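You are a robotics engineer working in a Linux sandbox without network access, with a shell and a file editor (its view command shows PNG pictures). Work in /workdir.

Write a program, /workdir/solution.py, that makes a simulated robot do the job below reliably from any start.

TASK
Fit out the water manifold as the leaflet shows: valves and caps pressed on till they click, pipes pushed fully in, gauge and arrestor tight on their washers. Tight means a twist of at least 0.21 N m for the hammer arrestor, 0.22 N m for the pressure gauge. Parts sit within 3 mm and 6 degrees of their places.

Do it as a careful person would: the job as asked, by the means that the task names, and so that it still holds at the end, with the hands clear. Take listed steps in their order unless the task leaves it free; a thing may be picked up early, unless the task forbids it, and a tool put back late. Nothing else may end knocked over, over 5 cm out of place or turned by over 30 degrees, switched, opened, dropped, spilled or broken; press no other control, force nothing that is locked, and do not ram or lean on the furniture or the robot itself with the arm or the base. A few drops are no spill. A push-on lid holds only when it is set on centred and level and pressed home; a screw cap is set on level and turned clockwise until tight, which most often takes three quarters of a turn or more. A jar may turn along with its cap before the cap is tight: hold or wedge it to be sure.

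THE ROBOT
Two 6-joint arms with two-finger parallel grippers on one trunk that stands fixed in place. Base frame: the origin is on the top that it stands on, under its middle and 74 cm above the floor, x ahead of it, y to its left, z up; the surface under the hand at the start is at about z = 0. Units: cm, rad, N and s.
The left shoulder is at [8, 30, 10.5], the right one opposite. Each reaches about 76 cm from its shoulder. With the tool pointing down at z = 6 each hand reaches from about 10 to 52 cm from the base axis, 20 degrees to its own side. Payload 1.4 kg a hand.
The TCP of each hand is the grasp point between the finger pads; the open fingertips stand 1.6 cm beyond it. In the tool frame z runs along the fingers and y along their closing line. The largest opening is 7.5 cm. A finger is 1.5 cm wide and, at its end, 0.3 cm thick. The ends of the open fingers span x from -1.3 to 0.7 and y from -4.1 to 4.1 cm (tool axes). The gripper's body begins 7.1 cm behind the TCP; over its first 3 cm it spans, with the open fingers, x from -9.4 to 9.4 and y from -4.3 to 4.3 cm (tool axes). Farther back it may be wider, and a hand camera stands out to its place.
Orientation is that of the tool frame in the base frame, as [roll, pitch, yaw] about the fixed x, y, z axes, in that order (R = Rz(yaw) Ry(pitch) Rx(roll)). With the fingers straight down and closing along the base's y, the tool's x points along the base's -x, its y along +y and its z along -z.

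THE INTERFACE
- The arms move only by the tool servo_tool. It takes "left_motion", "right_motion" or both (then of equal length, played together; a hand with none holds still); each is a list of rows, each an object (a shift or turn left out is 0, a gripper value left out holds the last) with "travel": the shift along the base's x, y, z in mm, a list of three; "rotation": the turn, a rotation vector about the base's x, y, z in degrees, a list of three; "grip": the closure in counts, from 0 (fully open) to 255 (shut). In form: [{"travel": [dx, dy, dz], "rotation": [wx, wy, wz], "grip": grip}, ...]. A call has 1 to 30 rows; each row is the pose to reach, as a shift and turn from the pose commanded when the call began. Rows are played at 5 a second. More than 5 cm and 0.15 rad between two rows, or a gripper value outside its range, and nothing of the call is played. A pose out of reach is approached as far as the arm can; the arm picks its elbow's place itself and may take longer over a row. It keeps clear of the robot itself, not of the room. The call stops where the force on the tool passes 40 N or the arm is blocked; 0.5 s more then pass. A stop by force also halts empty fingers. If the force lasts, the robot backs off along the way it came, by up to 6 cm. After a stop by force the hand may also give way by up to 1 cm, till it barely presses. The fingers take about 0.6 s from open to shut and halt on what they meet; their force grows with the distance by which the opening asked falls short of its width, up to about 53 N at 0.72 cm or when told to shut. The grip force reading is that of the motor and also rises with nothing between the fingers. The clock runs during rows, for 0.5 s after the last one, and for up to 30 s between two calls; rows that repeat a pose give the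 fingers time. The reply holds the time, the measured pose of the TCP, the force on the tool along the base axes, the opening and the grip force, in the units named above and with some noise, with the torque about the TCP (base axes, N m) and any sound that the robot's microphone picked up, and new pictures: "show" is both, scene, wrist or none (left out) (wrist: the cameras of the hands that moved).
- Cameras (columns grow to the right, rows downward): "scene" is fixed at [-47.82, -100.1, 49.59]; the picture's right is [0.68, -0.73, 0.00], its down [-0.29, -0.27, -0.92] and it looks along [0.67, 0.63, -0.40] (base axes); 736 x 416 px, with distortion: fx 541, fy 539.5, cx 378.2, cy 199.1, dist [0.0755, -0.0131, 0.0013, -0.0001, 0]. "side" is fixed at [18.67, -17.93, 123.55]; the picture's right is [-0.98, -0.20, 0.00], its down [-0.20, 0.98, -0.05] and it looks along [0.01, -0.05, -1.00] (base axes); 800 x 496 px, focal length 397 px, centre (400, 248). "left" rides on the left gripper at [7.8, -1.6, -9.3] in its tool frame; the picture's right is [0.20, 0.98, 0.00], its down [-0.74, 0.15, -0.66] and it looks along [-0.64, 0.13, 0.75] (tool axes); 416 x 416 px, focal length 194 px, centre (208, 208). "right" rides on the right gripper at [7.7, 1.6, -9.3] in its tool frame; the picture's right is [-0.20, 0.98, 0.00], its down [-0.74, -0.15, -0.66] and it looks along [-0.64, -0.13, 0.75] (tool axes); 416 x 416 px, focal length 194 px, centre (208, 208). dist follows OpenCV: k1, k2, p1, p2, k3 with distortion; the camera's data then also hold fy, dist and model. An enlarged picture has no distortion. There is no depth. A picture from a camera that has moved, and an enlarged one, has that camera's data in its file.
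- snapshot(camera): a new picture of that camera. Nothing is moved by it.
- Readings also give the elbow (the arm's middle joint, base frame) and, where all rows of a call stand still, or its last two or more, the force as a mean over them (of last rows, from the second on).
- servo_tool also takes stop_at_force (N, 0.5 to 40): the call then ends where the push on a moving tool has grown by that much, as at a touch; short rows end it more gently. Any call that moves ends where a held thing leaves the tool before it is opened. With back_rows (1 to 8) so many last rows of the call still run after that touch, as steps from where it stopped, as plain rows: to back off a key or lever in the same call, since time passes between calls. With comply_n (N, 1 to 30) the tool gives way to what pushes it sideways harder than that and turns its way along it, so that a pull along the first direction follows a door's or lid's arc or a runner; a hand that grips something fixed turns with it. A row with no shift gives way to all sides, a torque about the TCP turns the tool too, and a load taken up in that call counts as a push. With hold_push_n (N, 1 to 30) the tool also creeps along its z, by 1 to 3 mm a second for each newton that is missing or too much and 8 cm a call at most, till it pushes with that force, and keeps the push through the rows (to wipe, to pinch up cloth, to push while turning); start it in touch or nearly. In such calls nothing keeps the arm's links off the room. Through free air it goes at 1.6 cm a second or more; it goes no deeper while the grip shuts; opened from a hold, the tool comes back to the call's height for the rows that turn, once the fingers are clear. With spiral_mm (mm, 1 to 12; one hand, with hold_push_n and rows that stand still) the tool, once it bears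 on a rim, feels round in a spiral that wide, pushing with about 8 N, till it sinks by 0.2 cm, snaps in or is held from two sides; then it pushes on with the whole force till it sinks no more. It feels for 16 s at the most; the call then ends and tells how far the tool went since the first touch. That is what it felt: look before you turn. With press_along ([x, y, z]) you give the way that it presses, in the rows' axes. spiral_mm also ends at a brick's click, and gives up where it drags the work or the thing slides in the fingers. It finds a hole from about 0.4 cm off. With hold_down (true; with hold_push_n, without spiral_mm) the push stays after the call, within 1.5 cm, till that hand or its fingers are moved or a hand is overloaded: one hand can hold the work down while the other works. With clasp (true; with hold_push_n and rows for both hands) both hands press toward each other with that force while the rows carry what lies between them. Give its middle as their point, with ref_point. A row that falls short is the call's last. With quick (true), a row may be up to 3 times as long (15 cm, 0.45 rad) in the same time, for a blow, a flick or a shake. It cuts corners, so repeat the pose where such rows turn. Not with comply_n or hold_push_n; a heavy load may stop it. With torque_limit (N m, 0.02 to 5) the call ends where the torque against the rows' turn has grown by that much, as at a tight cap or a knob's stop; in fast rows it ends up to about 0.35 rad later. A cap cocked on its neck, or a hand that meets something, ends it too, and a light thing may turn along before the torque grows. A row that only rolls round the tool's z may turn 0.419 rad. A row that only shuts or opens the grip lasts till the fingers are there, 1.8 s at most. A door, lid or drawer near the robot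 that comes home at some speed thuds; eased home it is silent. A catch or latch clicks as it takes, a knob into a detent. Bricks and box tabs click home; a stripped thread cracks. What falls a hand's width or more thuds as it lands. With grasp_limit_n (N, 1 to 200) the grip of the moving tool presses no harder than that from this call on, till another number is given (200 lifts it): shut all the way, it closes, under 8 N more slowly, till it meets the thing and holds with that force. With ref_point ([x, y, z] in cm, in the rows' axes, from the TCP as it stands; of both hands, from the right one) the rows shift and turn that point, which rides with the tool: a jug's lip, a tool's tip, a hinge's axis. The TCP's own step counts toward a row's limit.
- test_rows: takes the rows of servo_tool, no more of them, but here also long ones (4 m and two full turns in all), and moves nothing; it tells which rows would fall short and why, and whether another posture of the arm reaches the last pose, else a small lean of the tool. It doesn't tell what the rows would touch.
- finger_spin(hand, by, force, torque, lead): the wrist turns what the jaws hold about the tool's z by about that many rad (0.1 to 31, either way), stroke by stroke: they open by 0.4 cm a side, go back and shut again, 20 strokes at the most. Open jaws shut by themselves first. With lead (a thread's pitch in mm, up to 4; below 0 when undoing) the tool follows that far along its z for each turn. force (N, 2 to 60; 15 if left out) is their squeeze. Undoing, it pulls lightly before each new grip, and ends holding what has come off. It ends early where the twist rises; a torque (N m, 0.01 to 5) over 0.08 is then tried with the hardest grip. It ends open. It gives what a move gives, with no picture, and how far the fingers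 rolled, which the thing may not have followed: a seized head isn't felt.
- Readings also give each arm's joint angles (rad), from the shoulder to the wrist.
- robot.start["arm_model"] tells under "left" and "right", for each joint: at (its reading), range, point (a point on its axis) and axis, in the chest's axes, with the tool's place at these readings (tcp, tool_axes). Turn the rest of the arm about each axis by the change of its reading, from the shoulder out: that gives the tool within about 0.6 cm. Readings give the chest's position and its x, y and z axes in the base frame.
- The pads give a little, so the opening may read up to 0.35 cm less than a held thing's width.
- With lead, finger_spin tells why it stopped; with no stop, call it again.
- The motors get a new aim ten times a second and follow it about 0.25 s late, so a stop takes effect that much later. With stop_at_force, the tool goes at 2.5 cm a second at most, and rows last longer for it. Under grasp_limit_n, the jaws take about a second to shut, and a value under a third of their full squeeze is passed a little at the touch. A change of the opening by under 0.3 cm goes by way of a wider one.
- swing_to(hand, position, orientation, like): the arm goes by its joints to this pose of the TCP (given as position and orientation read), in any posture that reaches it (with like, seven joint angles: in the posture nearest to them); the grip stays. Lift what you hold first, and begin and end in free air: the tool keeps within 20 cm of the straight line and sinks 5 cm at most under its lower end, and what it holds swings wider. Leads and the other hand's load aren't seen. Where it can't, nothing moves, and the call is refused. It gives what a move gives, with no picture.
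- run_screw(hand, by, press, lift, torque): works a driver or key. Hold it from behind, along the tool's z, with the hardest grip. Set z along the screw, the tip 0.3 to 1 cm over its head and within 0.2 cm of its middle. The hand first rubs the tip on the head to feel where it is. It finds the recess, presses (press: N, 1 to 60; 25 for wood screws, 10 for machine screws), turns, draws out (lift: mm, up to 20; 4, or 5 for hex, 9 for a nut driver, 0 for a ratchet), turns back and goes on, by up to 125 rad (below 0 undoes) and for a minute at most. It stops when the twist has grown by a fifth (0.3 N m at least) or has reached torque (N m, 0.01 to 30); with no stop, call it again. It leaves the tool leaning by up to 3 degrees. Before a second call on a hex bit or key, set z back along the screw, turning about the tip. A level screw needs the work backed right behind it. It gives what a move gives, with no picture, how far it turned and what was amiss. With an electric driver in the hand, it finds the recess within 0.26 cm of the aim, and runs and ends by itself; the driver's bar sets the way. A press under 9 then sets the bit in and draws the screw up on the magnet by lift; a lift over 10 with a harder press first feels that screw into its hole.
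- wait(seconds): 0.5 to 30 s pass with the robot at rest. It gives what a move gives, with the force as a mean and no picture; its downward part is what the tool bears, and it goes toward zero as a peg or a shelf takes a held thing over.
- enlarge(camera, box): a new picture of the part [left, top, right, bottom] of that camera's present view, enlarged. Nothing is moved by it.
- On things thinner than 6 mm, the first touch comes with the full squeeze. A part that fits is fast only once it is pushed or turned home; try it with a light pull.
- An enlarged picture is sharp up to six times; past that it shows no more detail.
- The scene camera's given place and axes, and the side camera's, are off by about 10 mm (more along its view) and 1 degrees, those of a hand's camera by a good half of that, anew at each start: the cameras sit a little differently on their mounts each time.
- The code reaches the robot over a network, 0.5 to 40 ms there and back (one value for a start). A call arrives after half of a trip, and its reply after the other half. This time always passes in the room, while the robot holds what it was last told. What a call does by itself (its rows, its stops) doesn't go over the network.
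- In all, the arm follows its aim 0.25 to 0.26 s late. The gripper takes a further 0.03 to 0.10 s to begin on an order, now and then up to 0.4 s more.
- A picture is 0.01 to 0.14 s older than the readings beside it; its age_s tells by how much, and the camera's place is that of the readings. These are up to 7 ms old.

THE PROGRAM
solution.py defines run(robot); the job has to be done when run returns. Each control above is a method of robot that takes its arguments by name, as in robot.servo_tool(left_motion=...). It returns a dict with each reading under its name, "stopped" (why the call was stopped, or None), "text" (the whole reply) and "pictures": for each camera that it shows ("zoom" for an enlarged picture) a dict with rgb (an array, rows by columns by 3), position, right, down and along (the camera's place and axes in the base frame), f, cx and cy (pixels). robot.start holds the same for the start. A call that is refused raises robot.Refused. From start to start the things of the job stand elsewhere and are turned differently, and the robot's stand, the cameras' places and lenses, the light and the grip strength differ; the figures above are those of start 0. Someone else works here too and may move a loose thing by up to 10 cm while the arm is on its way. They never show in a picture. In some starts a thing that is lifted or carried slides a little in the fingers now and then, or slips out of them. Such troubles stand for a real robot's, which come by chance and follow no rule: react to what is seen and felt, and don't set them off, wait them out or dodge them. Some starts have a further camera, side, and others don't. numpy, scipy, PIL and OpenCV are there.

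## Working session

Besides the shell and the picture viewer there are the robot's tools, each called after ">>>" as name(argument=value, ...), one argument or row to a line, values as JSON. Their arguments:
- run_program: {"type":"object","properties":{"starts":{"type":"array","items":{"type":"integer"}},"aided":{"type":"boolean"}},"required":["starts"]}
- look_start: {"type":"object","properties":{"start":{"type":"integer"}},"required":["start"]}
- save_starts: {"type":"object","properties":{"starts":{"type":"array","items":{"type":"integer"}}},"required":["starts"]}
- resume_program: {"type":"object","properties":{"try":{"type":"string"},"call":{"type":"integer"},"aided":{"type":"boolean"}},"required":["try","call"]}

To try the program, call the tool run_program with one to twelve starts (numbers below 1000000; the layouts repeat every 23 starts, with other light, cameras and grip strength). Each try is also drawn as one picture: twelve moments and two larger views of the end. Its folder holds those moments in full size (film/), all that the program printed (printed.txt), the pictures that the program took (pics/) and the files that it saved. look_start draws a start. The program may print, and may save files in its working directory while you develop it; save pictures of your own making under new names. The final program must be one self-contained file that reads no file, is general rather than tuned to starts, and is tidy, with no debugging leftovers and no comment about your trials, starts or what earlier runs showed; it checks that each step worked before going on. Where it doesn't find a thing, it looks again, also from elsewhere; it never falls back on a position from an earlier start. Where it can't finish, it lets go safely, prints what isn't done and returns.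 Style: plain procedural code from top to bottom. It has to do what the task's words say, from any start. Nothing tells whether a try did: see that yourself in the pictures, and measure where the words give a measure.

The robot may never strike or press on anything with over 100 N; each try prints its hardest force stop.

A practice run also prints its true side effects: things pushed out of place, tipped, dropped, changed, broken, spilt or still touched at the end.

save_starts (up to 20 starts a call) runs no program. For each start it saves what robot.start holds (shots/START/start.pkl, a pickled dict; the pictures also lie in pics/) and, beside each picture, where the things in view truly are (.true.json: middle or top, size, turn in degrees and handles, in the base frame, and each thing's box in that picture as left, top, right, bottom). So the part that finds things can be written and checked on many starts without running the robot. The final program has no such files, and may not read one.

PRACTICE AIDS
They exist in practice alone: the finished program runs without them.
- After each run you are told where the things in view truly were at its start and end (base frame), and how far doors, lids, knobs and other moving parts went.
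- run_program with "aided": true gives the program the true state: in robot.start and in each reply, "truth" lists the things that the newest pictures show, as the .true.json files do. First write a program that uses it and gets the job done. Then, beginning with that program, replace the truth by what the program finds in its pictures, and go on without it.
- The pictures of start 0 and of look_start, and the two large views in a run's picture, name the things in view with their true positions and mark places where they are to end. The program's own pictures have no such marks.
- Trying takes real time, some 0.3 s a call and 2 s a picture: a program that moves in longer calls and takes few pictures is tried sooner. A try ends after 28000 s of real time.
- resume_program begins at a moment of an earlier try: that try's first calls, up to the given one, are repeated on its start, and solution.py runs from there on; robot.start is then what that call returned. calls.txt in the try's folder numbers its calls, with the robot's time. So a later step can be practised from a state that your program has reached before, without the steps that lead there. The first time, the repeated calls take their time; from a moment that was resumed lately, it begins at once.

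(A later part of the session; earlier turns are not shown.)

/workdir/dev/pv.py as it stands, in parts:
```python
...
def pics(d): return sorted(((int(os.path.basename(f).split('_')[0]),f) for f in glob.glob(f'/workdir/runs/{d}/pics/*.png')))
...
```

>>> run_program(
  starts=[461,462,463,464,466,467,468,469,470,471,472,474],
)

```text
start 461: the program ran to its end; ended at 1438 s after 1489 calls; force stops 0; side effects: none; picture: runs/037_start461/film.png
truly, at the start (base frame, cm): red tee handle middle [24.1, 20.0, 0.9], turned 167.0 degrees; red pipe middle [11.0, 3.4, 0.8], turned -111.0 degrees; red tee handle middle [39.1, -32.1, 0.9], turned -13.0 degrees; red pipe middle [13.5, -4.6, 0.8], turned -62.0 degrees; blue tee handle middle [40.1, 4.6, 0.9], turned -109.0 degrees; blue pipe middle [37.5, 13.9, 0.8], turned -126.0 degrees; blue tee handle middle [48.5, -4.6, 0.9], turned -71.0 degrees; blue pipe middle [18.4, -10.8, 0.8], turned -88.0 degrees; fiber washer middle [21.0, -63.4, 1.8], turned -90.0 degrees; fiber washer middle [20.9, -69.6, 1.8], turned -93.0 degrees; stop valve middle [29.8, -69.0, 3.4], turned 52.0 degrees; stop valve middle [43.2, -74.7, 3.4], turned 124.0 degrees; stop valve middle [21.7, -39.2, 3.4], turned 119.0 degrees; stop valve middle [44.0, -42.8, 3.4], turned -152.0 degrees; blanking cap middle [45.2, -54.7, 1.4], turned 15.0 degrees; blanking cap middle [39.8, -20.7, 1.4], turned 153.0 degrees
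truly, at the end (base frame, cm): red tee handle middle [30.0, -26.1, 11.9], turned 91.0 degrees; red pipe middle [24.1, -26.1, 9.0], turned -91.0 degrees; red tee handle middle [30.0, -15.3, 11.9], turned -90.0 degrees; red pipe middle [24.1, -15.3, 9.0], turned -91.0 degrees; blue tee handle middle [30.0, -39.3, 11.9], turned 90.0 degrees; blue pipe middle [24.1, -39.3, 9.0], turned 91.0 degrees; blue tee handle middle [30.0, -33.9, 11.9], turned -90.0 degrees; blue pipe middle [24.0, -33.9, 9.0], turned 90.0 degrees; fiber washer middle [30.0, -8.6, 5.6], turned 0.0 degrees; fiber washer middle [30.0, -51.5, 5.6], turned -18.0 degrees; stop valve middle [28.8, -33.9, 8.8], turned -90.0 degrees; stop valve middle [28.8, -39.3, 8.8], turned -90.0 degrees; stop valve middle [28.8, -26.1, 8.8], turned -90.0 degrees; stop valve middle [28.8, -15.3, 8.8], turned -90.0 degrees; blanking cap middle [30.0, -44.7, 6.8], turned 180.0 degrees; blanking cap middle [30.0, -20.7, 6.8], turned 153.0 degrees

start 462: the program ran to its end; ended at 1287 s after 1356 calls; force stops 0; side effects: none; picture: runs/037_start462/film.png
truly, at the start (base frame, cm): red tee handle middle [36.5, -3.6, 0.9], turned -74.0 degrees; red pipe middle [35.6, 7.2, 0.8], turned -68.0 degrees; red tee handle middle [47.8, -3.7, 0.9], turned -123.0 degrees; red pipe middle [24.5, 5.5, 1.8], turned -90.0 degrees; blue tee handle middle [28.4, 21.7, 0.9], turned -54.0 degrees; blue pipe middle [23.8, 11.5, 1.8], turned -90.0 degrees; blue tee handle middle [34.3, 17.6, 0.9], turned 125.0 degrees; blue pipe middle [13.3, -1.4, 0.8], turned -85.0 degrees; fiber washer middle [21.0, -63.4, 1.8], turned -90.0 degrees; fiber washer middle [21.0, -69.6, 1.8], turned -90.0 degrees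; stop valve middle [36.9, -38.0, 3.4], turned 170.0 degrees; stop valve middle [9.4, -62.6, 3.4], turned -133.0 degrees; stop valve middle [23.6, -42.9, 3.4], turned 103.0 degrees; stop valve middle [37.9, -54.0, 3.4], turned -174.0 degrees; blanking cap middle [14.7, -42.2, 1.4], turned 120.0 degrees; blanking cap middle [17.4, -51.7, 1.4], turned -101.0 degrees
truly, at the end (base frame, cm): red tee handle middle [30.0, -26.1, 11.9], turned 90.0 degrees; red pipe middle [24.1, -15.3, 9.0], turned -91.0 degrees; red tee handle middle [30.0, -15.3, 11.9], turned 90.0 degrees; red pipe middle [24.1, -26.1, 9.0], turned -91.0 degrees; blue tee handle middle [30.0, -39.3, 11.9], turned 90.0 degrees; blue pipe middle [24.1, -33.9, 9.0], turned -89.0 degrees; blue tee handle middle [30.0, -33.9, 11.9], turned 90.0 degrees; blue pipe middle [24.1, -39.3, 9.0], turned 90.0 degrees; fiber washer middle [30.0, -8.5, 5.6], turned -1.0 degrees; fiber washer middle [30.0, -51.5, 5.6], turned -135.0 degrees; stop valve middle [28.8, -33.9, 8.8], turned -90.0 degrees; stop valve middle [28.8, -15.3, 8.8], turned -90.0 degrees; stop valve middle [28.8, -39.3, 8.8], turned -90.0 degrees; stop valve middle [28.8, -26.1, 8.8], turned -90.0 degrees; blanking cap middle [30.0, -20.7, 6.8], turned -135.0 degrees; blanking cap middle [30.0, -44.7, 6.8], turned -10.0 degrees

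start 463: the program ran to its end; ended at 1475 s after 1935 calls; force stops 0; side effects: none; picture: runs/037_start463/film.png
truly, at the start (base frame, cm): red tee handle middle [37.7, -14.8, 0.9], turned 174.0 degrees; red pipe middle [32.5, 18.3, 0.8], turned -92.0 degrees; red tee handle middle [50.1, -30.1, 0.9], turned 39.0 degrees; red pipe middle [24.5, 5.5, 1.8], turned -90.0 degrees; blue tee handle middle [16.2, -20.1, 0.9], turned -95.0 degrees; blue pipe middle [35.1, 4.1, 0.8], turned -91.0 degrees; blue tee handle middle [22.9, -23.3, 0.9], turned -157.0 degrees; blue pipe middle [25.7, -3.0, 0.8], turned 102.0 degrees; fiber washer middle [21.0, -63.6, 1.8], turned -93.0 degrees; fiber washer middle [20.7, -69.5, 1.8], turned -93.0 degrees; stop valve middle [31.5, -60.8, 3.4], turned 168.0 degrees; stop valve middle [22.0, -46.2, 3.4], turned 122.0 degrees; stop valve middle [14.8, -64.4, 3.4], turned 30.0 degrees; stop valve middle [37.9, -71.5, 3.4], turned -138.0 degrees; blanking cap middle [37.4, -36.1, 1.4], turned -149.0 degrees; blanking cap middle [49.6, -59.6, 1.4], turned -123.0 degrees
truly, at the end (base frame, cm): red tee handle middle [30.0, -15.3, 11.9], turned -90.0 degrees; red pipe middle [24.1, -26.1, 9.0], turned -92.0 degrees; red tee handle middle [30.0, -26.1, 11.9], turned 90.0 degrees; red pipe middle [24.1, -15.3, 9.0], turned -91.0 degrees; blue tee handle middle [30.0, -33.9, 11.9], turned -89.0 degrees; blue pipe middle [24.0, -33.9, 9.0], turned -90.0 degrees; blue tee handle middle [22.9, -23.3, 0.9], turned -157.0 degrees; blue pipe middle [24.1, -39.3, 9.0], turned 79.0 degrees; fiber washer middle [30.0, -8.5, 5.6], turned 25.0 degrees; fiber washer middle [30.0, -51.5, 5.6], turned -65.0 degrees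; stop valve middle [28.8, -15.3, 8.8], turned -90.0 degrees; stop valve middle [28.8, -26.1, 8.8], turned -90.0 degrees; stop valve middle [28.8, -39.3, 8.8], turned -90.0 degrees; stop valve middle [28.8, -33.9, 8.8], turned -90.0 degrees; blanking cap middle [30.0, -20.7, 6.8], turned -106.0 degrees; blanking cap middle [30.0, -44.7, 6.8], turned 43.0 degrees
Not fitted: blue handle

start 464: the program ran to its end; ended at 1330 s after 1427 calls; force stops 0; side effects: none; picture: runs/037_start464/film.png
truly, at the start (base frame, cm): red tee handle middle [33.3, 23.2, 0.9], turned 168.0 degrees; red pipe middle [11.7, 10.8, 0.8], turned -84.0 degrees; red tee handle middle [40.2, -24.4, 0.9], turned 71.0 degrees; red pipe middle [12.9, 5.0, 0.8], turned -82.0 degrees; blue tee handle middle [16.0, -13.3, 0.9], turned -77.0 degrees; blue pipe middle [34.4, 10.9, 0.8], turned -109.0 degrees; blue tee handle middle [6.0, -14.5, 0.9], turned 95.0 degrees; blue pipe middle [19.3, -5.1, 0.8], turned -102.0 degrees; fiber washer middle [21.0, -63.4, 1.8], turned -90.0 degrees; fiber washer middle [21.0, -69.6, 1.8], turned -90.0 degrees; stop valve middle [54.9, -61.3, 3.4], turned -147.0 degrees; stop valve middle [3.1, -62.7, 3.4], turned 136.0 degrees; stop valve middle [23.4, -42.2, 3.4], turned 48.0 degrees; stop valve middle [38.3, -77.7, 3.4], turned 42.0 degrees; blanking cap middle [18.7, -24.9, 1.4], turned -82.0 degrees; blanking cap middle [0.5, -47.8, 1.4], turned -81.0 degrees
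truly, at the end (base frame, cm): red tee handle middle [30.0, -26.1, 11.9], turned 90.0 degrees; red pipe middle [24.1, -15.3, 9.0], turned 90.0 degrees; red tee handle middle [30.0, -15.3, 11.9], turned 90.0 degrees; red pipe middle [24.1, -26.1, 9.0], turned -90.0 degrees; blue tee handle middle [30.0, -39.3, 11.9], turned 90.0 degrees; blue pipe middle [24.0, -33.9, 9.0], turned 91.0 degrees; blue tee handle middle [30.0, -33.9, 11.9], turned 91.0 degrees; blue pipe middle [24.1, -39.3, 9.0], turned -90.0 degrees; fiber washer middle [30.0, -51.5, 5.6], turned 15.0 degrees; fiber washer middle [30.0, -8.5, 5.6], turned 45.0 degrees; stop valve middle [28.8, -26.1, 8.8], turned -90.0 degrees; stop valve middle [28.8, -15.3, 8.8], turned -90.0 degrees; stop valve middle [28.8, -33.9, 8.8], turned -90.0 degrees; stop valve middle [28.8, -39.3, 8.8], turned -90.0 degrees; blanking cap middle [30.0, -20.7, 6.8], turned -52.0 degrees; blanking cap middle [30.0, -44.7, 6.8], turned -6.0 degrees

start 466: the program ran to its end; ended at 662 s after 655 calls; force stops 0; side effects: none; picture: runs/037_start466/film.png
truly, at the start (base frame, cm): red tee handle middle [8.9, 13.3, 0.9], turned 171.0 degrees; red pipe middle [19.5, 8.5, 1.8], turned -90.0 degrees; red tee handle middle [32.7, 5.7, 0.9], turned -85.0 degrees; red pipe middle [19.5, 0.5, 1.8], turned -90.0 degrees; blue tee handle middle [29.0, -2.3, 0.9], turned 22.0 degrees; blue pipe middle [19.5, 4.5, 1.8], turned -90.0 degrees; blue tee handle middle [25.8, 16.3, 0.9], turned -70.0 degrees; blue pipe middle [19.8, -7.7, 0.8], turned 87.0 degrees; fiber washer middle [16.0, -68.4, 1.8], turned -90.0 degrees; fiber washer middle [16.0, -74.6, 1.8], turned -90.0 degrees; stop valve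 middle [42.1, -79.3, 3.4], turned 156.0 degrees; stop valve middle [42.3, -45.1, 3.4], turned -12.0 degrees; stop valve middle [41.7, -68.0, 3.4], turned 180.0 degrees; stop valve middle [22.3, -88.7, 3.4], turned -176.0 degrees; blanking cap middle [10.8, -61.6, 1.4], turned 51.0 degrees; blanking cap middle [33.3, -33.1, 1.4], turned -160.0 degrees
truly, at the end (base frame, cm): red tee handle middle [8.9, 13.3, 0.9], turned 171.0 degrees; red pipe middle [19.5, 8.5, 1.8], turned -90.0 degrees; red tee handle middle [32.7, 5.7, 0.9], turned -85.0 degrees; red pipe middle [19.5, 0.5, 1.8], turned -90.0 degrees; blue tee handle middle [29.0, -2.3, 0.9], turned 22.0 degrees; blue pipe middle [19.5, 4.5, 1.8], turned -90.0 degrees; blue tee handle middle [25.8, 16.3, 0.9], turned -70.0 degrees; blue pipe middle [19.8, -7.7, 0.8], turned 87.0 degrees; fiber washer middle [25.0, -13.5, 5.6], turned 44.0 degrees; fiber washer middle [25.0, -56.5, 5.6], turned 30.0 degrees; stop valve middle [42.1, -79.3, 3.4], turned 156.0 degrees; stop valve middle [42.3, -45.1, 3.4], turned -12.0 degrees; stop valve middle [41.7, -68.0, 3.4], turned 180.0 degrees; stop valve middle [22.3, -88.7, 3.4], turned -176.0 degrees; blanking cap middle [10.8, -61.6, 1.4], turned 51.0 degrees; blanking cap middle [25.0, -25.7, 6.8], turned -130.0 degrees
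Not fitted: cap, valve, valve, valve, valve, red pipe, red pipe, blue pipe, blue pipe, red handle, red handle, blue handle, blue handle

start 467: the program ran to its end; ended at 1520 s after 1677 calls; force stops 0; side effects: none; picture: runs/037_start467/film.png
truly, at the start (base frame, cm): red tee handle middle [44.8, 12.5, 0.9], turned 125.0 degrees; red pipe middle [12.7, 11.0, 0.8], turned -94.0 degrees; red tee handle middle [11.4, 16.6, 0.9], turned 64.0 degrees; red pipe middle [12.4, -7.5, 0.8], turned -56.0 degrees; blue tee handle middle [41.5, 21.4, 0.9], turned -24.0 degrees; blue pipe middle [24.5, 9.5, 1.8], turned -90.0 degrees; blue tee handle middle [47.3, 6.1, 0.9], turned -172.0 degrees; blue pipe middle [14.1, 1.6, 0.8], turned -66.0 degrees; fiber washer middle [20.9, -63.7, 1.8], turned -95.0 degrees; fiber washer middle [20.9, -69.7, 1.8], turned -87.0 degrees; stop valve middle [49.3, -73.9, 3.4], turned 104.0 degrees; stop valve middle [43.6, -44.9, 3.4], turned 83.0 degrees; stop valve middle [37.1, -70.9, 3.4], turned -116.0 degrees; stop valve middle [32.8, -56.5, 3.4], turned 174.0 degrees; blanking cap middle [20.5, -17.2, 1.4], turned -164.0 degrees; blanking cap middle [39.5, -49.9, 1.4], turned 150.0 degrees
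truly, at the end (base frame, cm): red tee handle middle [30.0, -26.1, 11.9], turned 90.0 degrees; red pipe middle [24.1, -26.1, 9.0], turned 91.0 degrees; red tee handle middle [30.0, -15.3, 11.9], turned -90.0 degrees; red pipe middle [24.1, -15.3, 9.0], turned -91.0 degrees; blue tee handle middle [30.0, -39.3, 11.9], turned 90.0 degrees; blue pipe middle [24.0, -33.9, 9.0], turned -90.0 degrees; blue tee handle middle [30.0, -33.9, 11.9], turned 90.0 degrees; blue pipe middle [24.1, -39.3, 9.0], turned -90.0 degrees; fiber washer middle [30.0, -8.5, 5.6], turned 25.0 degrees; fiber washer middle [30.0, -51.5, 5.6], turned -27.0 degrees; stop valve middle [28.8, -39.3, 8.8], turned -90.0 degrees; stop valve middle [28.8, -33.9, 8.8], turned -90.0 degrees; stop valve middle [28.8, -26.1, 8.8], turned -90.0 degrees; stop valve middle [28.8, -15.3, 8.8], turned -90.0 degrees; blanking cap middle [30.0, -44.7, 6.8], turned 151.0 degrees; blanking cap middle [30.0, -20.7, 6.8], turned -135.0 degrees

start 468: the program ran to its end; ended at 1428 s after 1445 calls; force stops 0; side effects: none; picture: runs/037_start468/film.png
truly, at the start (base frame, cm): red tee handle middle [42.7, 16.8, 0.9], turned 129.0 degrees; red pipe middle [12.1, 3.0, 0.8], turned -125.0 degrees; red tee handle middle [32.3, -0.2, 0.9], turned -101.0 degrees; red pipe middle [16.7, -6.3, 0.8], turned -67.0 degrees; blue tee handle middle [46.4, -20.2, 0.9], turned 54.0 degrees; blue pipe middle [23.8, 5.5, 1.8], turned -88.0 degrees; blue tee handle middle [25.3, 27.5, 0.9], turned 156.0 degrees; blue pipe middle [24.5, 1.5, 1.8], turned -90.0 degrees; fiber washer middle [21.0, -63.4, 1.8], turned -90.0 degrees; fiber washer middle [21.0, -69.6, 1.8], turned -90.0 degrees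; stop valve middle [30.6, -57.2, 3.4], turned -103.0 degrees; stop valve middle [30.4, -75.3, 3.4], turned 79.0 degrees; stop valve middle [39.7, -52.7, 3.4], turned 61.0 degrees; stop valve middle [2.6, -59.7, 3.4], turned 102.0 degrees; blanking cap middle [22.4, -56.7, 1.4], turned -166.0 degrees; blanking cap middle [36.5, -36.4, 1.4], turned 158.0 degrees
truly, at the end (base frame, cm): red tee handle middle [30.0, -26.1, 11.9], turned 91.0 degrees; red pipe middle [24.0, -26.1, 9.0], turned 90.0 degrees; red tee handle middle [30.0, -15.3, 11.9], turned -90.0 degrees; red pipe middle [24.0, -15.3, 9.0], turned -91.0 degrees; blue tee handle middle [30.0, -33.9, 11.9], turned 91.0 degrees; blue pipe middle [24.1, -39.3, 9.0], turned -91.0 degrees; blue tee handle middle [30.0, -39.3, 11.9], turned -90.0 degrees; blue pipe middle [24.0, -33.9, 9.0], turned -90.0 degrees; fiber washer middle [30.0, -8.5, 5.6], turned -1.0 degrees; fiber washer middle [30.0, -51.4, 5.6], turned -150.0 degrees; stop valve middle [28.8, -15.3, 8.8], turned -90.0 degrees; stop valve middle [28.8, -33.9, 8.8], turned -90.0 degrees; stop valve middle [28.8, -26.1, 8.8], turned -90.0 degrees; stop valve middle [28.8, -39.3, 8.8], turned -90.0 degrees; blanking cap middle [30.0, -44.7, 6.8], turned 15.0 degrees; blanking cap middle [30.0, -20.7, 6.8], turned 173.0 degrees

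start 469: the program ran to its end; ended at 1954 s after 1836 calls; force stops 0; side effects: none; picture: runs/037_start469/film.png
truly, at the start (base frame, cm): red tee handle middle [26.5, 3.6, 0.9], turned 159.0 degrees; red pipe middle [19.5, 9.4, 0.8], turned -30.0 degrees; red tee handle middle [26.6, 14.9, 0.9], turned 60.0 degrees; red pipe middle [13.4, 0.0, 1.8], turned -45.0 degrees; blue tee handle middle [39.5, -8.4, 0.9], turned -154.0 degrees; blue pipe middle [10.6, 2.8, 1.8], turned -45.0 degrees; blue tee handle middle [30.1, 19.5, 0.9], turned -68.0 degrees; blue pipe middle [8.2, -12.8, 0.8], turned -27.0 degrees; fiber washer middle [59.7, -51.2, 1.8], turned -45.0 degrees; fiber washer middle [64.4, -55.9, 1.7], turned -45.0 degrees; stop valve middle [43.7, -36.4, 3.4], turned -175.0 degrees; stop valve middle [56.9, -45.8, 3.4], turned 150.0 degrees; stop valve middle [46.2, -11.5, 3.4], turned 59.0 degrees; stop valve middle [57.4, -20.4, 3.4], turned -157.0 degrees; blanking cap middle [42.2, -48.5, 1.4], turned -87.0 degrees; blanking cap middle [64.9, -47.4, 1.4], turned -40.0 degrees
truly, at the end (base frame, cm): red tee handle middle [32.0, -10.8, 11.9], turned 135.0 degrees; red pipe middle [27.8, -15.0, 9.0], turned -45.0 degrees; red tee handle middle [39.7, -18.5, 11.9], turned -45.0 degrees; red pipe middle [35.5, -22.6, 9.0], turned -46.0 degrees; blue tee handle middle [45.2, -24.0, 11.9], turned -45.0 degrees; blue pipe middle [44.8, -32.0, 9.0], turned -45.0 degrees; blue tee handle middle [49.0, -27.8, 11.9], turned 135.0 degrees; blue pipe middle [41.0, -28.2, 9.0], turned -45.0 degrees; fiber washer middle [27.2, -6.0, 5.6], turned -16.0 degrees; fiber washer middle [57.6, -36.4, 5.6], turned -15.0 degrees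; stop valve middle [38.8, -19.3, 8.8], turned -45.0 degrees; stop valve middle [31.2, -11.7, 8.8], turned -45.0 degrees; stop valve middle [44.3, -24.8, 8.8], turned -45.0 degrees; stop valve middle [48.2, -28.6, 8.8], turned -45.0 degrees; blanking cap middle [35.9, -14.6, 6.8], turned -2.0 degrees; blanking cap middle [52.8, -31.6, 6.8], turned 4.0 degrees

start 470: the program ran to its end; ended at 1317 s after 1161 calls; force stops 0; side effects: none; picture: runs/037_start470/film.png
truly, at the start (base frame, cm): red tee handle middle [46.7, -33.8, 0.9], turned -133.0 degrees; red pipe middle [13.9, 10.4, 0.8], turned -82.0 degrees; red tee handle middle [40.3, 23.3, 0.9], turned 29.0 degrees; red pipe middle [24.5, 5.5, 1.8], turned -90.0 degrees; blue tee handle middle [17.6, -6.6, 0.9], turned 58.0 degrees; blue pipe middle [24.5, 9.5, 1.8], turned -90.0 degrees; blue tee handle middle [39.0, -6.3, 0.9], turned 41.0 degrees; blue pipe middle [35.6, 0.4, 0.8], turned -81.0 degrees; fiber washer middle [21.0, -63.4, 1.8], turned -90.0 degrees; fiber washer middle [21.0, -69.6, 1.8], turned -90.0 degrees; stop valve middle [39.0, -74.3, 3.4], turned -99.0 degrees; stop valve middle [13.2, -71.0, 3.4], turned -22.0 degrees; stop valve middle [47.0, -49.7, 3.4], turned 172.0 degrees; stop valve middle [21.6, -50.8, 3.4], turned 133.0 degrees; blanking cap middle [38.3, -49.3, 1.4], turned -30.0 degrees; blanking cap middle [28.2, -59.2, 1.4], turned -36.0 degrees
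truly, at the end (base frame, cm): red tee handle middle [30.0, -15.3, 11.9], turned -90.0 degrees; red pipe middle [24.0, -26.1, 9.0], turned -91.0 degrees; red tee handle middle [30.0, -26.1, 11.9], turned -90.0 degrees; red pipe middle [24.1, -15.3, 9.0], turned -91.0 degrees; blue tee handle middle [30.0, -39.3, 11.9], turned -90.0 degrees; blue pipe middle [24.0, -39.3, 9.0], turned -90.0 degrees; blue tee handle middle [30.0, -33.9, 11.9], turned 90.0 degrees; blue pipe middle [24.0, -33.9, 9.0], turned -90.0 degrees; fiber washer middle [30.0, -8.5, 5.6], turned 15.0 degrees; fiber washer middle [30.0, -51.5, 5.6], turned -30.0 degrees; stop valve middle [28.8, -33.9, 8.8], turned -90.0 degrees; stop valve middle [28.8, -39.3, 8.8], turned -90.0 degrees; stop valve middle [28.8, -26.1, 8.8], turned -90.0 degrees; stop valve middle [28.8, -15.3, 8.8], turned -90.0 degrees; blanking cap middle [30.0, -44.7, 6.8], turned 15.0 degrees; blanking cap middle [30.0, -20.7, 6.8], turned 39.0 degrees

start 471: the program ran to its end; ended at 1455 s after 1470 calls; force stops 0; side effects: none; picture: runs/037_start471/film.png
truly, at the start (base frame, cm): red tee handle middle [53.6, -3.7, 0.9], turned 133.0 degrees; red pipe middle [12.4, 7.8, 0.8], turned -108.0 degrees; red tee handle middle [34.9, 6.8, 0.9], turned -18.0 degrees; red pipe middle [24.5, 5.5, 1.8], turned -90.0 degrees; blue tee handle middle [39.2, -6.5, 0.9], turned -82.0 degrees; blue pipe middle [34.7, 11.6, 0.8], turned -89.0 degrees; blue tee handle middle [47.6, 2.8, 0.9], turned 60.0 degrees; blue pipe middle [16.7, -8.8, 0.8], turned -78.0 degrees; fiber washer middle [21.0, -63.4, 1.8], turned -90.0 degrees; fiber washer middle [21.0, -69.6, 1.8], turned -90.0 degrees;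 stop valve middle [35.6, -26.4, 3.4], turned -36.0 degrees; stop valve middle [3.7, -54.2, 3.4], turned -74.0 degrees; stop valve middle [36.1, -39.5, 3.4], turned -148.0 degrees; stop valve middle [17.9, -81.7, 3.4], turned 20.0 degrees; blanking cap middle [31.2, -61.7, 1.4], turned 20.0 degrees; blanking cap middle [43.8, -30.2, 1.4], turned -41.0 degrees
truly, at the end (base frame, cm): red tee handle middle [30.0, -26.1, 11.9], turned 90.0 degrees; red pipe middle [24.0, -26.1, 9.0], turned 90.0 degrees; red tee handle middle [30.0, -15.3, 11.9], turned -90.0 degrees; red pipe middle [24.1, -15.3, 9.0], turned -91.0 degrees; blue tee handle middle [30.0, -33.9, 11.9], turned 89.0 degrees; blue pipe middle [24.1, -39.3, 9.0], turned -91.0 degrees; blue tee handle middle [30.0, -39.3, 11.9], turned -90.0 degrees; blue pipe middle [24.1, -33.9, 9.0], turned -90.0 degrees; fiber washer middle [30.0, -8.6, 5.6], turned -31.0 degrees; fiber washer middle [29.9, -51.5, 5.6], turned -135.0 degrees; stop valve middle [28.8, -33.9, 8.8], turned -90.0 degrees; stop valve middle [28.8, -26.1, 8.8], turned -90.0 degrees; stop valve middle [28.8, -15.3, 8.8], turned -90.0 degrees; stop valve middle [28.8, -39.3, 8.8], turned -90.0 degrees; blanking cap middle [30.0, -20.7, 6.8], turned 63.0 degrees; blanking cap middle [30.0, -44.7, 6.8], turned 164.0 degrees

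start 472: the program ran to its end; ended at 1419 s after 1743 calls; force stops 0; side effects: none; picture: runs/037_start472/film.png
truly, at the start (base frame, cm): red tee handle middle [35.0, -3.2, 0.9], turned 122.0 degrees; red pipe middle [37.8, 3.1, 0.8], turned -70.0 degrees; red tee handle middle [41.2, -11.5, 0.9], turned -34.0 degrees; red pipe middle [10.5, -6.2, 0.8], turned -90.0 degrees; blue tee handle middle [16.3, 12.0, 0.9], turned 143.0 degrees; blue pipe middle [24.5, 9.5, 1.8], turned -90.0 degrees; blue tee handle middle [47.3, 9.9, 0.9], turned 161.0 degrees; blue pipe middle [24.0, -3.7, 0.8], turned 93.0 degrees; fiber washer middle [20.9, -63.4, 1.8], turned -94.0 degrees; fiber washer middle [21.0, -69.6, 1.8], turned -90.0 degrees; stop valve middle [37.4, -51.8, 3.4], turned 78.0 degrees; stop valve middle [18.0, -57.1, 3.4], turned -43.0 degrees; stop valve middle [49.9, -69.2, 3.4], turned 45.0 degrees; stop valve middle [28.9, -61.6, 3.4], turned -120.0 degrees; blanking cap middle [21.3, -33.0, 1.4], turned -62.0 degrees; blanking cap middle [19.1, -46.4, 1.4], turned 100.0 degrees
truly, at the end (base frame, cm): red tee handle middle [30.0, -26.1, 11.9], turned 90.0 degrees; red pipe middle [24.1, -15.3, 9.0], turned -90.0 degrees; red tee handle middle [30.0, -15.3, 11.9], turned -90.0 degrees; red pipe middle [24.1, -26.1, 9.0], turned 90.0 degrees; blue tee handle middle [30.0, -33.9, 11.9], turned 90.0 degrees; blue pipe middle [24.0, -33.8, 9.0], turned -90.0 degrees; blue tee handle middle [30.0, -39.3, 11.9], turned -90.0 degrees; blue pipe middle [24.1, -39.3, 9.0], turned 91.0 degrees; fiber washer middle [30.0, -51.5, 5.6], turned -89.0 degrees; fiber washer middle [30.0, -8.5, 5.6], turned 105.0 degrees; stop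 valve middle [28.8, -33.9, 8.8], turned -91.0 degrees; stop valve middle [28.8, -26.1, 8.8], turned -90.0 degrees; stop valve middle [28.8, -39.3, 8.8], turned -90.0 degrees; stop valve middle [28.8, -15.3, 8.8], turned -90.0 degrees; blanking cap middle [30.0, -44.7, 6.8], turned 43.0 degrees; blanking cap middle [30.0, -20.7, 6.8], turned -158.0 degrees

start 474: the program ran to its end; ended at 1431 s after 1584 calls; force stops 0; side effects: none; picture: runs/037_start474/film.png
truly, at the start (base frame, cm): red tee handle middle [36.6, 2.9, 0.9], turned -167.0 degrees; red pipe middle [33.5, 16.7, 0.8], turned -117.0 degrees; red tee handle middle [10.9, 20.0, 0.9], turned 93.0 degrees; red pipe middle [20.6, -2.6, 0.8], turned -100.0 degrees; blue tee handle middle [11.1, 12.3, 0.9], turned 126.0 degrees; blue pipe middle [24.5, 9.5, 1.8], turned -90.0 degrees; blue tee handle middle [41.8, -14.2, 0.9], turned 179.0 degrees; blue pipe middle [15.9, -7.8, 0.8], turned -77.0 degrees; fiber washer middle [21.0, -63.4, 1.8], turned -90.0 degrees; fiber washer middle [21.0, -69.6, 1.8], turned -90.0 degrees; stop valve middle [18.1, -36.0, 3.4], turned -91.0 degrees; stop valve middle [11.6, -50.5, 3.4], turned -82.0 degrees; stop valve middle [33.2, -77.8, 3.4], turned 95.0 degrees; stop valve middle [39.5, -62.8, 3.4], turned -138.0 degrees; blanking cap middle [14.5, -44.3, 1.4], turned -66.0 degrees; blanking cap middle [38.9, -56.2, 1.4], turned -30.0 degrees
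truly, at the end (base frame, cm): red tee handle middle [30.0, -15.3, 11.9], turned 89.0 degrees; red pipe middle [24.1, -26.1, 9.0], turned -92.0 degrees; red tee handle middle [30.0, -26.1, 11.9], turned 90.0 degrees; red pipe middle [24.1, -15.3, 9.0], turned -91.0 degrees; blue tee handle middle [30.0, -33.9, 11.9], turned 90.0 degrees; blue pipe middle [24.1, -39.3, 9.0], turned -90.0 degrees; blue tee handle middle [30.0, -39.3, 11.9], turned 90.0 degrees; blue pipe middle [24.0, -33.9, 9.0], turned -90.0 degrees; fiber washer middle [30.0, -8.5, 5.6], turned -31.0 degrees; fiber washer middle [30.0, -51.5, 5.6], turned -134.0 degrees; stop valve middle [28.8, -33.9, 8.8], turned -90.0 degrees; stop valve middle [28.8, -15.3, 8.8], turned -90.0 degrees; stop valve middle [28.8, -39.3, 8.8], turned -90.0 degrees; stop valve middle [28.8, -26.1, 8.8], turned -90.0 degrees; blanking cap middle [30.0, -20.7, 6.8], turned -21.0 degrees; blanking cap middle [30.0, -44.7, 6.8], turned -15.0 degrees
```

```bash
cd /workdir; cat dev/pv.py; cat src/75_survey.py; cat src/68_recognise.py; python - <<'E'
import sys; sys.path.insert(0,'/workdir/dev')
import pv
print([n for n,f in pv.pics('037_start466')])
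print([n for n,f in pv.pics('037_start463') if n>1400])
E
for s in 466 463; do awk '{printf "%s", substr($4,1,2)=="se"?".":substr($4,1,2)=="sn"?"S":substr($4,1,1)} NR%100==0{print " "NR}' runs/037_start$s/calls.txt | tail -8; echo; done
```

```text
import sys,glob,os,json,cv2,numpy as np
def pics(d): return sorted(((int(os.path.basename(f).split('_')[0]),f) for f in glob.glob(f'/workdir/runs/{d}/pics/*.png')))
def times(d): return {int(l.split()[0]):l.split()[1] for l in open(f'/workdir/runs/{d}/calls.txt') if l.split()[0].isdigit()}
def sheet(d,L,c=8,s=208,out='a'):
    T=times(d); ims=[]
    for n,f in L:
        im=cv2.resize(cv2.imread(f),(s,s),interpolation=cv2.INTER_AREA); cv2.putText(im,f'{n} {T.get(n,"")}',(3,14),0,.45,(0,255,255),1); ims.append(im)
    ims+=[ims[0]*0]*(-len(ims)%c); cv2.imwrite(f'/workdir/v/{out}.png',np.vstack([np.hstack(ims[i:i+c]) for i in range(0,len(ims),c)]))
if __name__=='__main__':
    d=sys.argv[1]; P=pics(d)
    if sys.argv[2]=='at':
        p=np.array(list(map(float,sys.argv[3:6]))); a,b=map(int,sys.argv[6:8]); L=[]
        for n,f in P:
            try: j=json.load(open(f[:-3]+'json'))
            except Exception: continue
            r=p-j['position']; z=r@j['along']; u,v=j['cx']+j['f']*(r@j['right'])/z,j['cy']+j['f']*(r@j['down'])/z
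            if a<=n<=b and z>2 and 20<u<396 and 20<v<396: L.append((n,f))
        print(len(L),[n for n,_ in L]); sheet(d,L[::-(-len(L)//48)])
    elif '-' in sys.argv[2]:
        a,b=map(int,sys.argv[2].split('-')); L=[x for x in P if a<=x[0]<=b]; print(len(L)); sheet(d,L[:48])
    else: sheet(d,[x for x in P if str(x[0]) in sys.argv[2:]],min(4,len(sys.argv)-2),416)
# ---------------------------------------------------------------- finding the manifold and the leaflet

ALONG = np.arange(-25, 25.1)
MANIFOLD_PROBES = np.array(probe_grid("white", [-3.5], ALONG[abs(abs(ALONG) - 12.8) > 4.6], 1.53)
                           + probe_grid("copper", [0], ALONG[abs(abs(ALONG) - 11) < 9], 3.6)
                           + probe_grid("red", [-4, -3], range(9, 18), 1.53)
                           + probe_grid("blue", [-4, -3], range(-17, -8), 1.53))
# The close looks that calibrate an arm: the place along the manifold, the camera's heading and its distance.
CALIBRATION_LOOKS = ((14, 0, 34), (-14, 0, 34), (-12, 1.5, 26), (-15, -1.5, 26), (12, -1.5, 26), (15, 1.5, 26))


def find_manifold(arm, view):
    """Seek the manifold by its labels in one view, and calibrate the arm by it. Tells whether it showed."""
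    painted, eye = paints(view, []), view["eye"][:3, 3]
    guesses, fits = [SAME], [(None, 0.35, None)]
    for end, paint in ((1, "red"), (-1, "blue")):
        for label in patches(view, painted, paint):
            poses = np.vstack([at(*eye + far * (label - eye)) @ all_round(Z, 120) @ at(3.5, -end * along, -1.5)
                               for far in np.arange(0.85, 1.16, 0.05) for along in (9.8, 12.8, 15.8)])
            alike = likeness(view, poses, MANIFOLD_PROBES)
            guesses += [poses[k] for k in np.argsort(-alike)[:2] if alike[k] > 8]
    for guess in guesses:
        points = outline(view, "manifold", guess, hand_in(view), 600)[0]
        if len(points) > 450:
            found = fit([(view, "manifold", SAME, hand_in(view))], guess, np.repeat([0.08, 2], 3),
                        (20, 16, 12, 8, 8, 5, 3), points.mean(0), 300)
            if likeness(view, found[0][None], MANIFOLD_PROBES)[0] > 0:
                fits.append(found)
    pose = best_of(fits)[0]
    if pose is None:
        return False
    view["eye"] = inv(pose) @ view["eye"]
    if not arm["fixes"]:
        stand = inv(pose) @ arm["stand"]
        arm["stand"] = at(*stand[:2, 3]) @ turn(Z, np.arctan2(stand[Y, X], stand[X, X]))
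    return take_fix(arm, view, [])


def find_leaflet(views):
    """The leaflet on its stand behind the manifold, or None."""
    across = np.linspace(-20.3, 20.3, 9)
    probes = np.array([(*apply(LEAFLET_SLANT, (0, y, z)), CODE["white"]) for y in across for z in (0.8, 4, 10, 18)]
                      + probe_grid("wood", [-1], across, 0) + probe_grid("wood", [0, 2, 4], [-22.5, 22.5], 0))
    spots = np.array([at(x, y) for x in np.arange(8, 45, 1.5) for y in range(-50, 51, 2)])
    poses = (spots[:, None] @ turn(Z, np.radians(np.arange(-40, 41, 5)))).reshape(-1, 4, 4)
    rough = poses[np.argmax(sum(likeness(view, poses, probes) for view in views))]
    pose, score, _ = fit([(view, "leaflet", SAME, hand_in(view)) for view in views], rough,
                         [0.001, 0.001, 0.1, 2, 2, 0.01], (12, 8, 6, 6), most=100)
    log("leaflet", score, pose[:2, 3], np.degrees(np.arctan2(pose[1, 0], pose[0, 0])))  #D
    return {"kind": "leaflet", "pose": pose} if score > 0.3 else None


def get_bearings(job):
    """Calibrate both arms on the manifold and find what stands in their way. Tells whether that worked."""
    views = []
    for arm in job["arms"]:
        follow(arm, [craned(arm, 0), tucked(arm, 0)])
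        if not any(follow(arm, [tucked(arm, swing)]) and find_fingers(arm) for swing in (0, -0.6, 0.6, -1.2)):
            return False
    for arm in job["arms"]:
        own = []
        for posture in ([craned(arm, swing) for swing in (-0.4, 0.2, 0.8, 1.4)]
                        + [tucked(arm, swing) for swing in (1.4, 0.7, 0, -0.7)]):
            follow(arm, [posture])
            own.append(photograph(arm))
        follow(arm, [arm["berth"]])
        arm["table"] = np.median([tones(view)[:150] for view in own[1:-1]], axis=(0, 1, 2))
        for seeking in (True, False):
            for view in own:
                view.update(table=arm["table"], eye=tool_at(arm, view["joints"], view["way"]) @ arm["camera"])
                if seeking:
                    find_manifold(arm, view)
        views += own if arm["fixes"] else []
    job["arms"].sort(key=lambda arm: -len(arm["fixes"]))
    first, second = job["arms"]
    leaflet = views and find_leaflet(views)
    if not leaflet:
        return False
    stand = first["pedestal"] @ inv(first["foot"]) @ second["foot"]
    second.update(stand=stand, pedestal=stand, trim=np.zeros(len(TRIM_SPREAD)), fixes=[])
    # The arms keep in front of the leaflet's top edge, or within the room that they have already passed through.
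    passed = np.vstack([arm_balls(arm, np.linspace(arm["berth"], tucked(arm, 1.4), 9), 7.5) for arm in job["arms"]])
    limit = max(leaflet["pose"][X, 3] + 15, (passed[:, X] + passed[:, 3]).max() + 2.2)
    job["fixtures"] += [leaflet, {"kind": "backdrop", "pose": at(limit)}]
    log("limit", limit)  #D
    for arm in (second, first):
        for y, heading, distance in CALIBRATION_LOOKS:
            y = np.clip(y, arm["stand"][Y, 3] - 50, arm["stand"][Y, 3] + 50)
            if face(job, arm, (0, y, 4), distance, 0.5, heading):
                find_manifold(arm, photograph(arm))
    # Where there is room over the table, the nearer arm parks leaning away, so that the other can work at its foot.
    leaning = np.array([1.7 * first["side"], 0.35, 1.1, 1.48, 0.0, 0.0])
    over_table = (abs(tool_at(first, leaning)[:2, 3]) < np.multiply(WORKPLACE, 0.75)).all()
    if over_table and free_room(job, first, leaning) >= 2:
        first["berth"] = leaning
    return all(len(arm["fixes"]) > 1 for arm in job["arms"])


def loose(job, kind, colour):
    return [part for part in job["parts"] if (part["kind"], part["colour"], part["fitted"]) == (kind, colour, False)]


def all_known(job, wanted):
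    return all(len(loose(job, *name)) >= wanted.count(name) for name in wanted)


def sweep(job, wanted, offset=0.0):
    """Look over the table with one arm after the other till all the wanted parts are known."""
    for arm in job["arms"]:
        swings = np.array([1.5, 0.75, 0, -0.75, -1.5]) + offset
        for posture in [craned(arm, swing) for swing in swings] + [tucked(arm, swing) for swing in swings[::-1]]:
            if all_known(job, wanted):
                return
            if free_room(job, arm, posture) > 1 and travel(job, arm, posture):
                look_round(job, arm)


# ---------------------------------------------------------------- recognising the parts

KINDS = {"white": ["gauge"], "copper": ["arrestor"], "green": ["washer"], "red": ["pipe", "handle"],
         "blue": ["pipe", "handle"], "brass": ["valve"], "black": ["cap", "gauge"]}
# The turns in which a part comes to rest on a level top.
LIES = {"washer": [SAME], "arrestor": [SAME, *ROUND @ turn(Y, 1.6)], "cap": [SAME, *ROUND[:12] @ turn(Y, QUARTER)],
        "gauge": [*FLIP, *ROUND @ turn(Y, 1.15), *ROUND @ turn(Y, QUARTER)],
        "valve": [*ROUND, *ROUND @ turn(Y, QUARTER), *ROUND @ turn(Y, -QUARTER), *ROUND @ turn(X, 0.8)],
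        "pipe": ROUND[:12] @ turn(Y, QUARTER), "handle": ROUND[:12]}
# Parts whose outline doesn't tell where their hole is: the turns that hide it, and pairs of points in and beside it.
HOLES = {"cap": (FLIP, ROUND[:, None, :3, X] * [[0.55], [1.0]]),
         "handle": (all_round(X, 4), ROUND[::12, None, :3, X] * [[0.1], [0.9]])}
ANYHOW = np.array([nudge(SAME, np.r_[spin, 0, 0, 0]) for spin in Rotation.random(400, 0).as_rotvec()])
RACKS = {"washer": 1.5, "pipe": 1.0}
ON_A_TOP = np.array([0.002, 0.002, 0.3, 1.0, 1.0, 0.4])
ON_A_PEG = np.array([0.13, 0.13, 0.3, 1.0, 1.0, 0.4])
TUMBLED = np.array([0.3, 0.3, 0.3, 1.5, 1.5, 2.0])
CLOSELY = (16, 10, 6, 4, 3, 3)
# How far across and along the manifold parts are sought.
WORKPLACE = (46, 78)


def middle(part):
    return apply(part["pose"], SHAPES[part["kind"]]["middle"])


def span(part):
    return 2 * SHAPES[part["kind"]]["size"] + 5


def heights(part):
    return apply(part["pose"], SHAPES[part["kind"]]["points"])[:, Z]


def standing_in(job, view, *but):
    """The parts that may show in a view."""
    return [part for part in job["parts"] if all(part is not other for other in but)
            and abs(pixels(view, apply(inv(view["eye"]), middle(part))) - len(view["rgb"]) / 2).max() < 400]


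def forget(job, part):
    job["parts"] = [other for other in job["parts"] if other is not part]


def unspun(kind, pose, like):
    """Of the poses in which a part looks the same, the one most like the given pose."""
    pose = nearest(pose @ ALIKE[kind], like)
    relative = inv(pose) @ like
    spin = np.arctan2(relative[1, 0] - relative[0, 1], relative[0, 0] + relative[1, 1])
    return pose @ turn(Z, spin * (len(ALIKE[kind]) > 2))


def paints_about(job, arm, view, part):
    """The paints in a view with the other things left out, except those behind the part's expected place."""
    things, points = around(job, arm, part), apply(part["pose"], SHAPES[part["kind"]]["edges"][:40, :3])
    before = [thing for thing in things if hidden_by(thing, view["eye"][:3, 3], points, 0).mean() > 0.2]
    return np.where(silhouette(view, [part]) == UNSEEN, paints(view, things), paints(view, before))


def merit(painted, drawn):
    """What each pixel is worth as a sign of the paint that is drawn there."""
    return np.select([(painted == UNSEEN) | (drawn == UNSEEN) | (drawn == CODE["wood"]), painted == drawn,
                      painted == CODE["wood"]], [0.0, 1.0, -1.0], -0.3).astype(np.float32)


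def colour_match(view, painted, part):
    """How well a part's colours agree with the picture (-1 to 1), the share of it in sight, and its pixels."""
    drawn = silhouette(view, [part])
    worth = merit(painted, drawn)
    spots = pixels(view, apply(inv(view["eye"]) @ part["pose"], SHAPES[part["kind"]]["edges"][:60, :3]))
    framed = ((spots > 0) & (spots < len(drawn))).all(1).mean()
    seen = np.count_nonzero(worth)
    return worth.sum() / (seen + 1), framed * seen / (np.count_nonzero(merit(drawn, drawn)) + 1), worth.sum()


def place_by_colour(view, painted, part):
    """Shift a part on its level to where its colours best match the picture. Gives how well they do."""
    small = dict(view, rgb=painted[2::4, 2::4], f=view["f"] / 4, centre=(view["centre"] - 2) / 4)
    drawn = silhouette(small, [part])
    left, top, wide, high = cv2.boundingRect(np.uint8(drawn != UNSEEN))
    if not wide:
        return 0.0
    local = apply(inv(view["eye"]), middle(part))
    reach = int(min(4 * small["f"] / max(local[Z], 1), 40))
    window = np.pad(small["rgb"], reach, constant_values=UNSEEN)
    window = window[top:top + high + 2 * reach, left:left + wide + 2 * reach]
    drawn = drawn[top:top + high, left:left + wide]
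    totals = sum(cv2.matchTemplate(merit(window, code), np.float32(drawn == code), cv2.TM_CCORR)
                 for code in set(drawn.flat) - {UNSEEN})
    _, best, _, shift = cv2.minMaxLoc(totals)
    target = on_level(small, pixels(small, local) + shift - reach, middle(part)[Z])
    part["pose"] = at(*target - middle(part)) @ part["pose"]
    return best


def recognise(job, arm, view, point, paint, tumbled=False):
    """The part that a patch of paint near a point belongs to, or None."""
    painted = paints(view, around(job, arm))
    screens = hand_in(view) + [MANIFOLD] + standing_in(job, view)
    on_plate = (abs(point[:2]) < SHAPES["manifold"]["high"][:2]).all()
    guesses = [{"kind": kind, "colour": paint if paint in ("red", "blue") else "", "fitted": False,
                "spread": TUMBLED if tumbled else ON_A_PEG if kind == "washer" else ON_A_TOP,
                "unsure": kind in job["fallen"],
                "pose": resting(kind, at(*point) @ lie @ at(*-SHAPES[kind]["middle"]), level)}
               for kind in KINDS[paint] for lie in (ANYHOW if tumbled else LIES[kind])
               for level in ([1.5] if on_plate else {0, 0 if tumbled else RACKS.get(kind, 0)})]
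    totals = np.array([place_by_colour(view, painted, guess) for guess in guesses])
    found, likeliest = [], np.argsort(-totals)[:12 if tumbled else 8]
    for part in (guesses[k] for k in likeliest if totals[k] > 0.55 * totals.max() > 16):
        pose, score, _ = fit([(view, part["kind"], SAME, screens)], part["pose"], part["spread"], CLOSELY,
                             middle(part), 250)
        part["pose"] = unspun(part["kind"], pose, part["pose"])
        agreement, share, worth = colour_match(view, painted, part)
        if score > max(0.33, 0.75 - 0.6 * share) and agreement > 0.35 and share > 0.4:
            found.append((score + worth / (16 * totals.max()), part))
        log("    guess", view["id"], paint, part["kind"], score, agreement, share, worth / 16, part["pose"][:3, 3], part["pose"][:3, Z], part["pose"][:2, X]) if not found or found[-1][1] is part and found[-1][0] == max(f[0] for f in found) else 0  #D
    return max(found, key=lambda pair: pair[0])[1] if found else None


def look_round(job, arm, target=None, tumbled=None):
    """Bring the list of parts up to date with what the camera sees from where it is."""
    view = photograph(arm)
    take_fix(arm, view, standing_in(job, view))
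    for part in job["parts"]:
        if not part["fitted"] and part is not target and norm(middle(part) - view["eye"][:3, 3]) < 45:
            agreement, share, _ = colour_match(view, paints_about(job, arm, view, part), part)
            if share > 0.7 and agreement < -0.1:
                log(" gone", part["kind"], part["pose"][:3, 3], view["id"], agreement)  #D
                forget(job, part)
    for paint in (paint for paint, kinds in KINDS.items() if tumbled in kinds or not tumbled):
        tried = []
        while points := [point for point in patches(view, paints(view, around(job, arm)), paint, WORKPLACE)
                         if norm(point - view["eye"][:3, 3]) < (35 if target or tumbled else 75)
                         and all(norm(point - other) > 2 for other in tried)][:6 - len(tried)]:
            tried.append(points[0])
            close = photograph(arm, points[0], 17)
            part = recognise(job, arm, close, points[0], paint, tumbled)
            mark("rec%04d" % close["id"], (dict(job, arms=[dict(a, reply=0, fixes=[]) for a in job["arms"]]), arm["name"], points[0], paint))  #D
            if part:
                log(" found", part["colour"], part["kind"], part["pose"][:3, 3], close["id"])  #D
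                mark("fit%04d" % close["id"], (close["eye"], part["kind"], part["pose"]))  #D
                job["parts"].append(part)
            else:
                job["hints"].append((paint, points[0]))


def hole_sign(view, kind, pose, screens):
    """How much a view speaks for a part's hole being where this pose has it."""
    pose, score, _ = fit([(view, kind, SAME, screens)], pose, np.repeat([0.02, 0.5], 3), CLOSELY)
    eye, points = view["eye"][:3, 3], apply(pose, HOLES[kind][1])
    covered = any(hidden_by(screen, eye, points[:, 1], 0.1).any() for screen in screens)
    if covered or score < 0.2 or unit(pose[:3, 3] - eye) @ pose[:3, Z] < 0.35:
        return 0.3 * score
    light = np.log(cv2.GaussianBlur(view["rgb"].max(2).astype(np.float32), (0, 0), 2) + 6)
    shades = cv2.remap(light, np.float32(pixels(view, apply(inv(view["eye"]), points))), None, cv2.INTER_LINEAR)
    return 0.3 * score + abs(shades[:, 0] - shades[:, 1]).mean() - 0.19


[0, 0, 0, 0, 5, 7, 9, 14, 16, 19, 21, 24, 26, 28, 31, 33, 35, 38, 42, 44, 46, 49, 51, 53, 56, 58, 66, 78, 97, 107, 112, 115, 130, 135, 138, 163, 172, 176, 177, 178, 179, 180, 181, 182, 183, 184, 185, 186, 187, 188, 189, 190, 191, 194, 195, 196, 199, 200, 201, 202, 203, 205, 206, 207, 208, 209, 210, 211, 212, 213, 214, 215, 216, 217, 218, 221, 222, 223, 224, 225, 226, 227, 228, 229, 230, 231, 232, 233, 238, 239, 240, 241, 242, 243, 244, 253, 254, 255, 256, 257, 258, 259, 267, 275, 276, 277, 278, 340, 341, 342, 343, 344, 345, 346, 347, 348, 349, 352, 356, 359, 360, 364, 365, 370, 371, 376, 382, 383, 384, 385, 386, 389, 393, 395, 396, 399, 400, 406, 407, 411, 451, 452, 453, 454, 455, 456, 457, 460, 463, 472, 473, 477, 478, 528, 531, 532, 535, 538, 541, 542, 545, 546, 598, 639, 640, 643, 646, 648, 649, 653, 654, 658, 659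, 663, 666, 667, 668, 669, 670, 671, 672, 673, 676, 677, 678, 679, 680, 681, 682, 683, 684, 685, 686, 689, 690, 691, 692, 693, 694, 695, 696, 697, 698, 699, 700]
[1401, 1498, 1499, 1502, 1505, 1511, 1516, 1517, 1521, 1522, 1526, 1527, 1531, 1532, 1536, 1537, 1542, 1543, 1547, 1578, 1579, 1580, 1583, 1589, 1598, 1599, 1603, 1604, 1609, 1610, 1614, 1627, 1628, 1631, 1634, 1636, 1642, 1662, 1663, 1664, 1665, 1668, 1671, 1673, 1674, 1677, 1678, 1685, 1686, 1690, 1705, 1706, 1709, 1712, 1716, 1718, 1719, 1722, 1723, 1730, 1731, 1735, 1761, 1762, 1763, 1767, 1770, 1779, 1780, 1783, 1784, 1791, 1792, 1797, 1818, 1819, 1823, 1824, 1825, 1829, 1830, 1831, 1832, 1833, 1834, 1840, 1841, 1842, 1843, 1844, 1848, 1849, 1851, 1853, 1854, 1856, 1857, 1858, 1859, 1860, 1861, 1865, 1872, 1873, 1874, 1882, 1888, 1896, 1917, 1918, 1919, 1920, 1921, 1931, 1932, 1934, 1935, 1937, 1941, 1947, 1948, 1955, 1956, 1962, 1963, 1968, 1976, 1977]
...e.e.e...e.e.e.S.S.S.S.S.S.S.S..S.S.S.S.S.S.S.S.ttt.Stttttttttt.Stttttttttttttttt.Stttttttt.Stt.St 100
.Stt.tttttttt.Sttt.S.Sttttttttttttttttttttt..Sttttttt.St.Seeeeeeeeeeeeeeet.See.Seeee.Seeeeeeeeeeeee. 200
Seeeeeeeeeeeettt.Seeeeeetttttt.Seeeeeetttttt.Stttttt.Seeettttttttttttttttttttttttttttttttttttttttttt 300
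tttttttttt.ttt..Seeeeeeeee..e..e..ee..ee....ee...et...Seeee..e..e.ee..ee....ee...etttttttttttttttttt 400
tttttttttttttttttt..Seeeeee..e..ettttttt.ee..ee..........................................e..Se..e..e 500
.ee..ee..............................................ettttttttttttttttttttttttttttttttttttt...Se..e. 600
.e.ee..ee...ee...e..SeeeeeSe..SeeeeeeeSee.SeeeeeeeSeee.
..e..ettttttttttt.e.....ettttttttttttttttttttttttttttttttttttttttttttttttttttttttttttttttttttttttttt 1300
ttttttt..Seeee..e..e....ettt.ee...ee....ee...etttttttttttttttttttttttttttttttttttttttttttttttttttttt 1400
ttttttttttttttttttttttttttttttttttttt.t...Se..e..e....ettt.ee...ee...ee...ee...ee....ee...ettttttttt 1500
ttttttttttttttttttt..See..e....ettttttt.ee...ee....ee...etttttttttt..Se..e..e.e.....ettttttttttttttt 1600
t..Seee..e..e.ee..ee......ee...etttttttttttt..Se..e..e..e.ee..ee......ee...ettttttttttttttttttttttt. 1700
.Seet..e..ettttttt.ee..ee......ee...ettttttttttttttttttt.Sett.SeStt.SeeeeStttt.SeeeStt.Se.S.Se.Seeee 1800
ett.Sttttt.Seetttttt.Stttt.Stttttt.Sttttt.ttttttttttttt.Seeeetttttttt.Se.Se.St.Stttt.Settttt.Setttt. 1900
Settt.Stttttt.Setttttttttttttttt.t.
```

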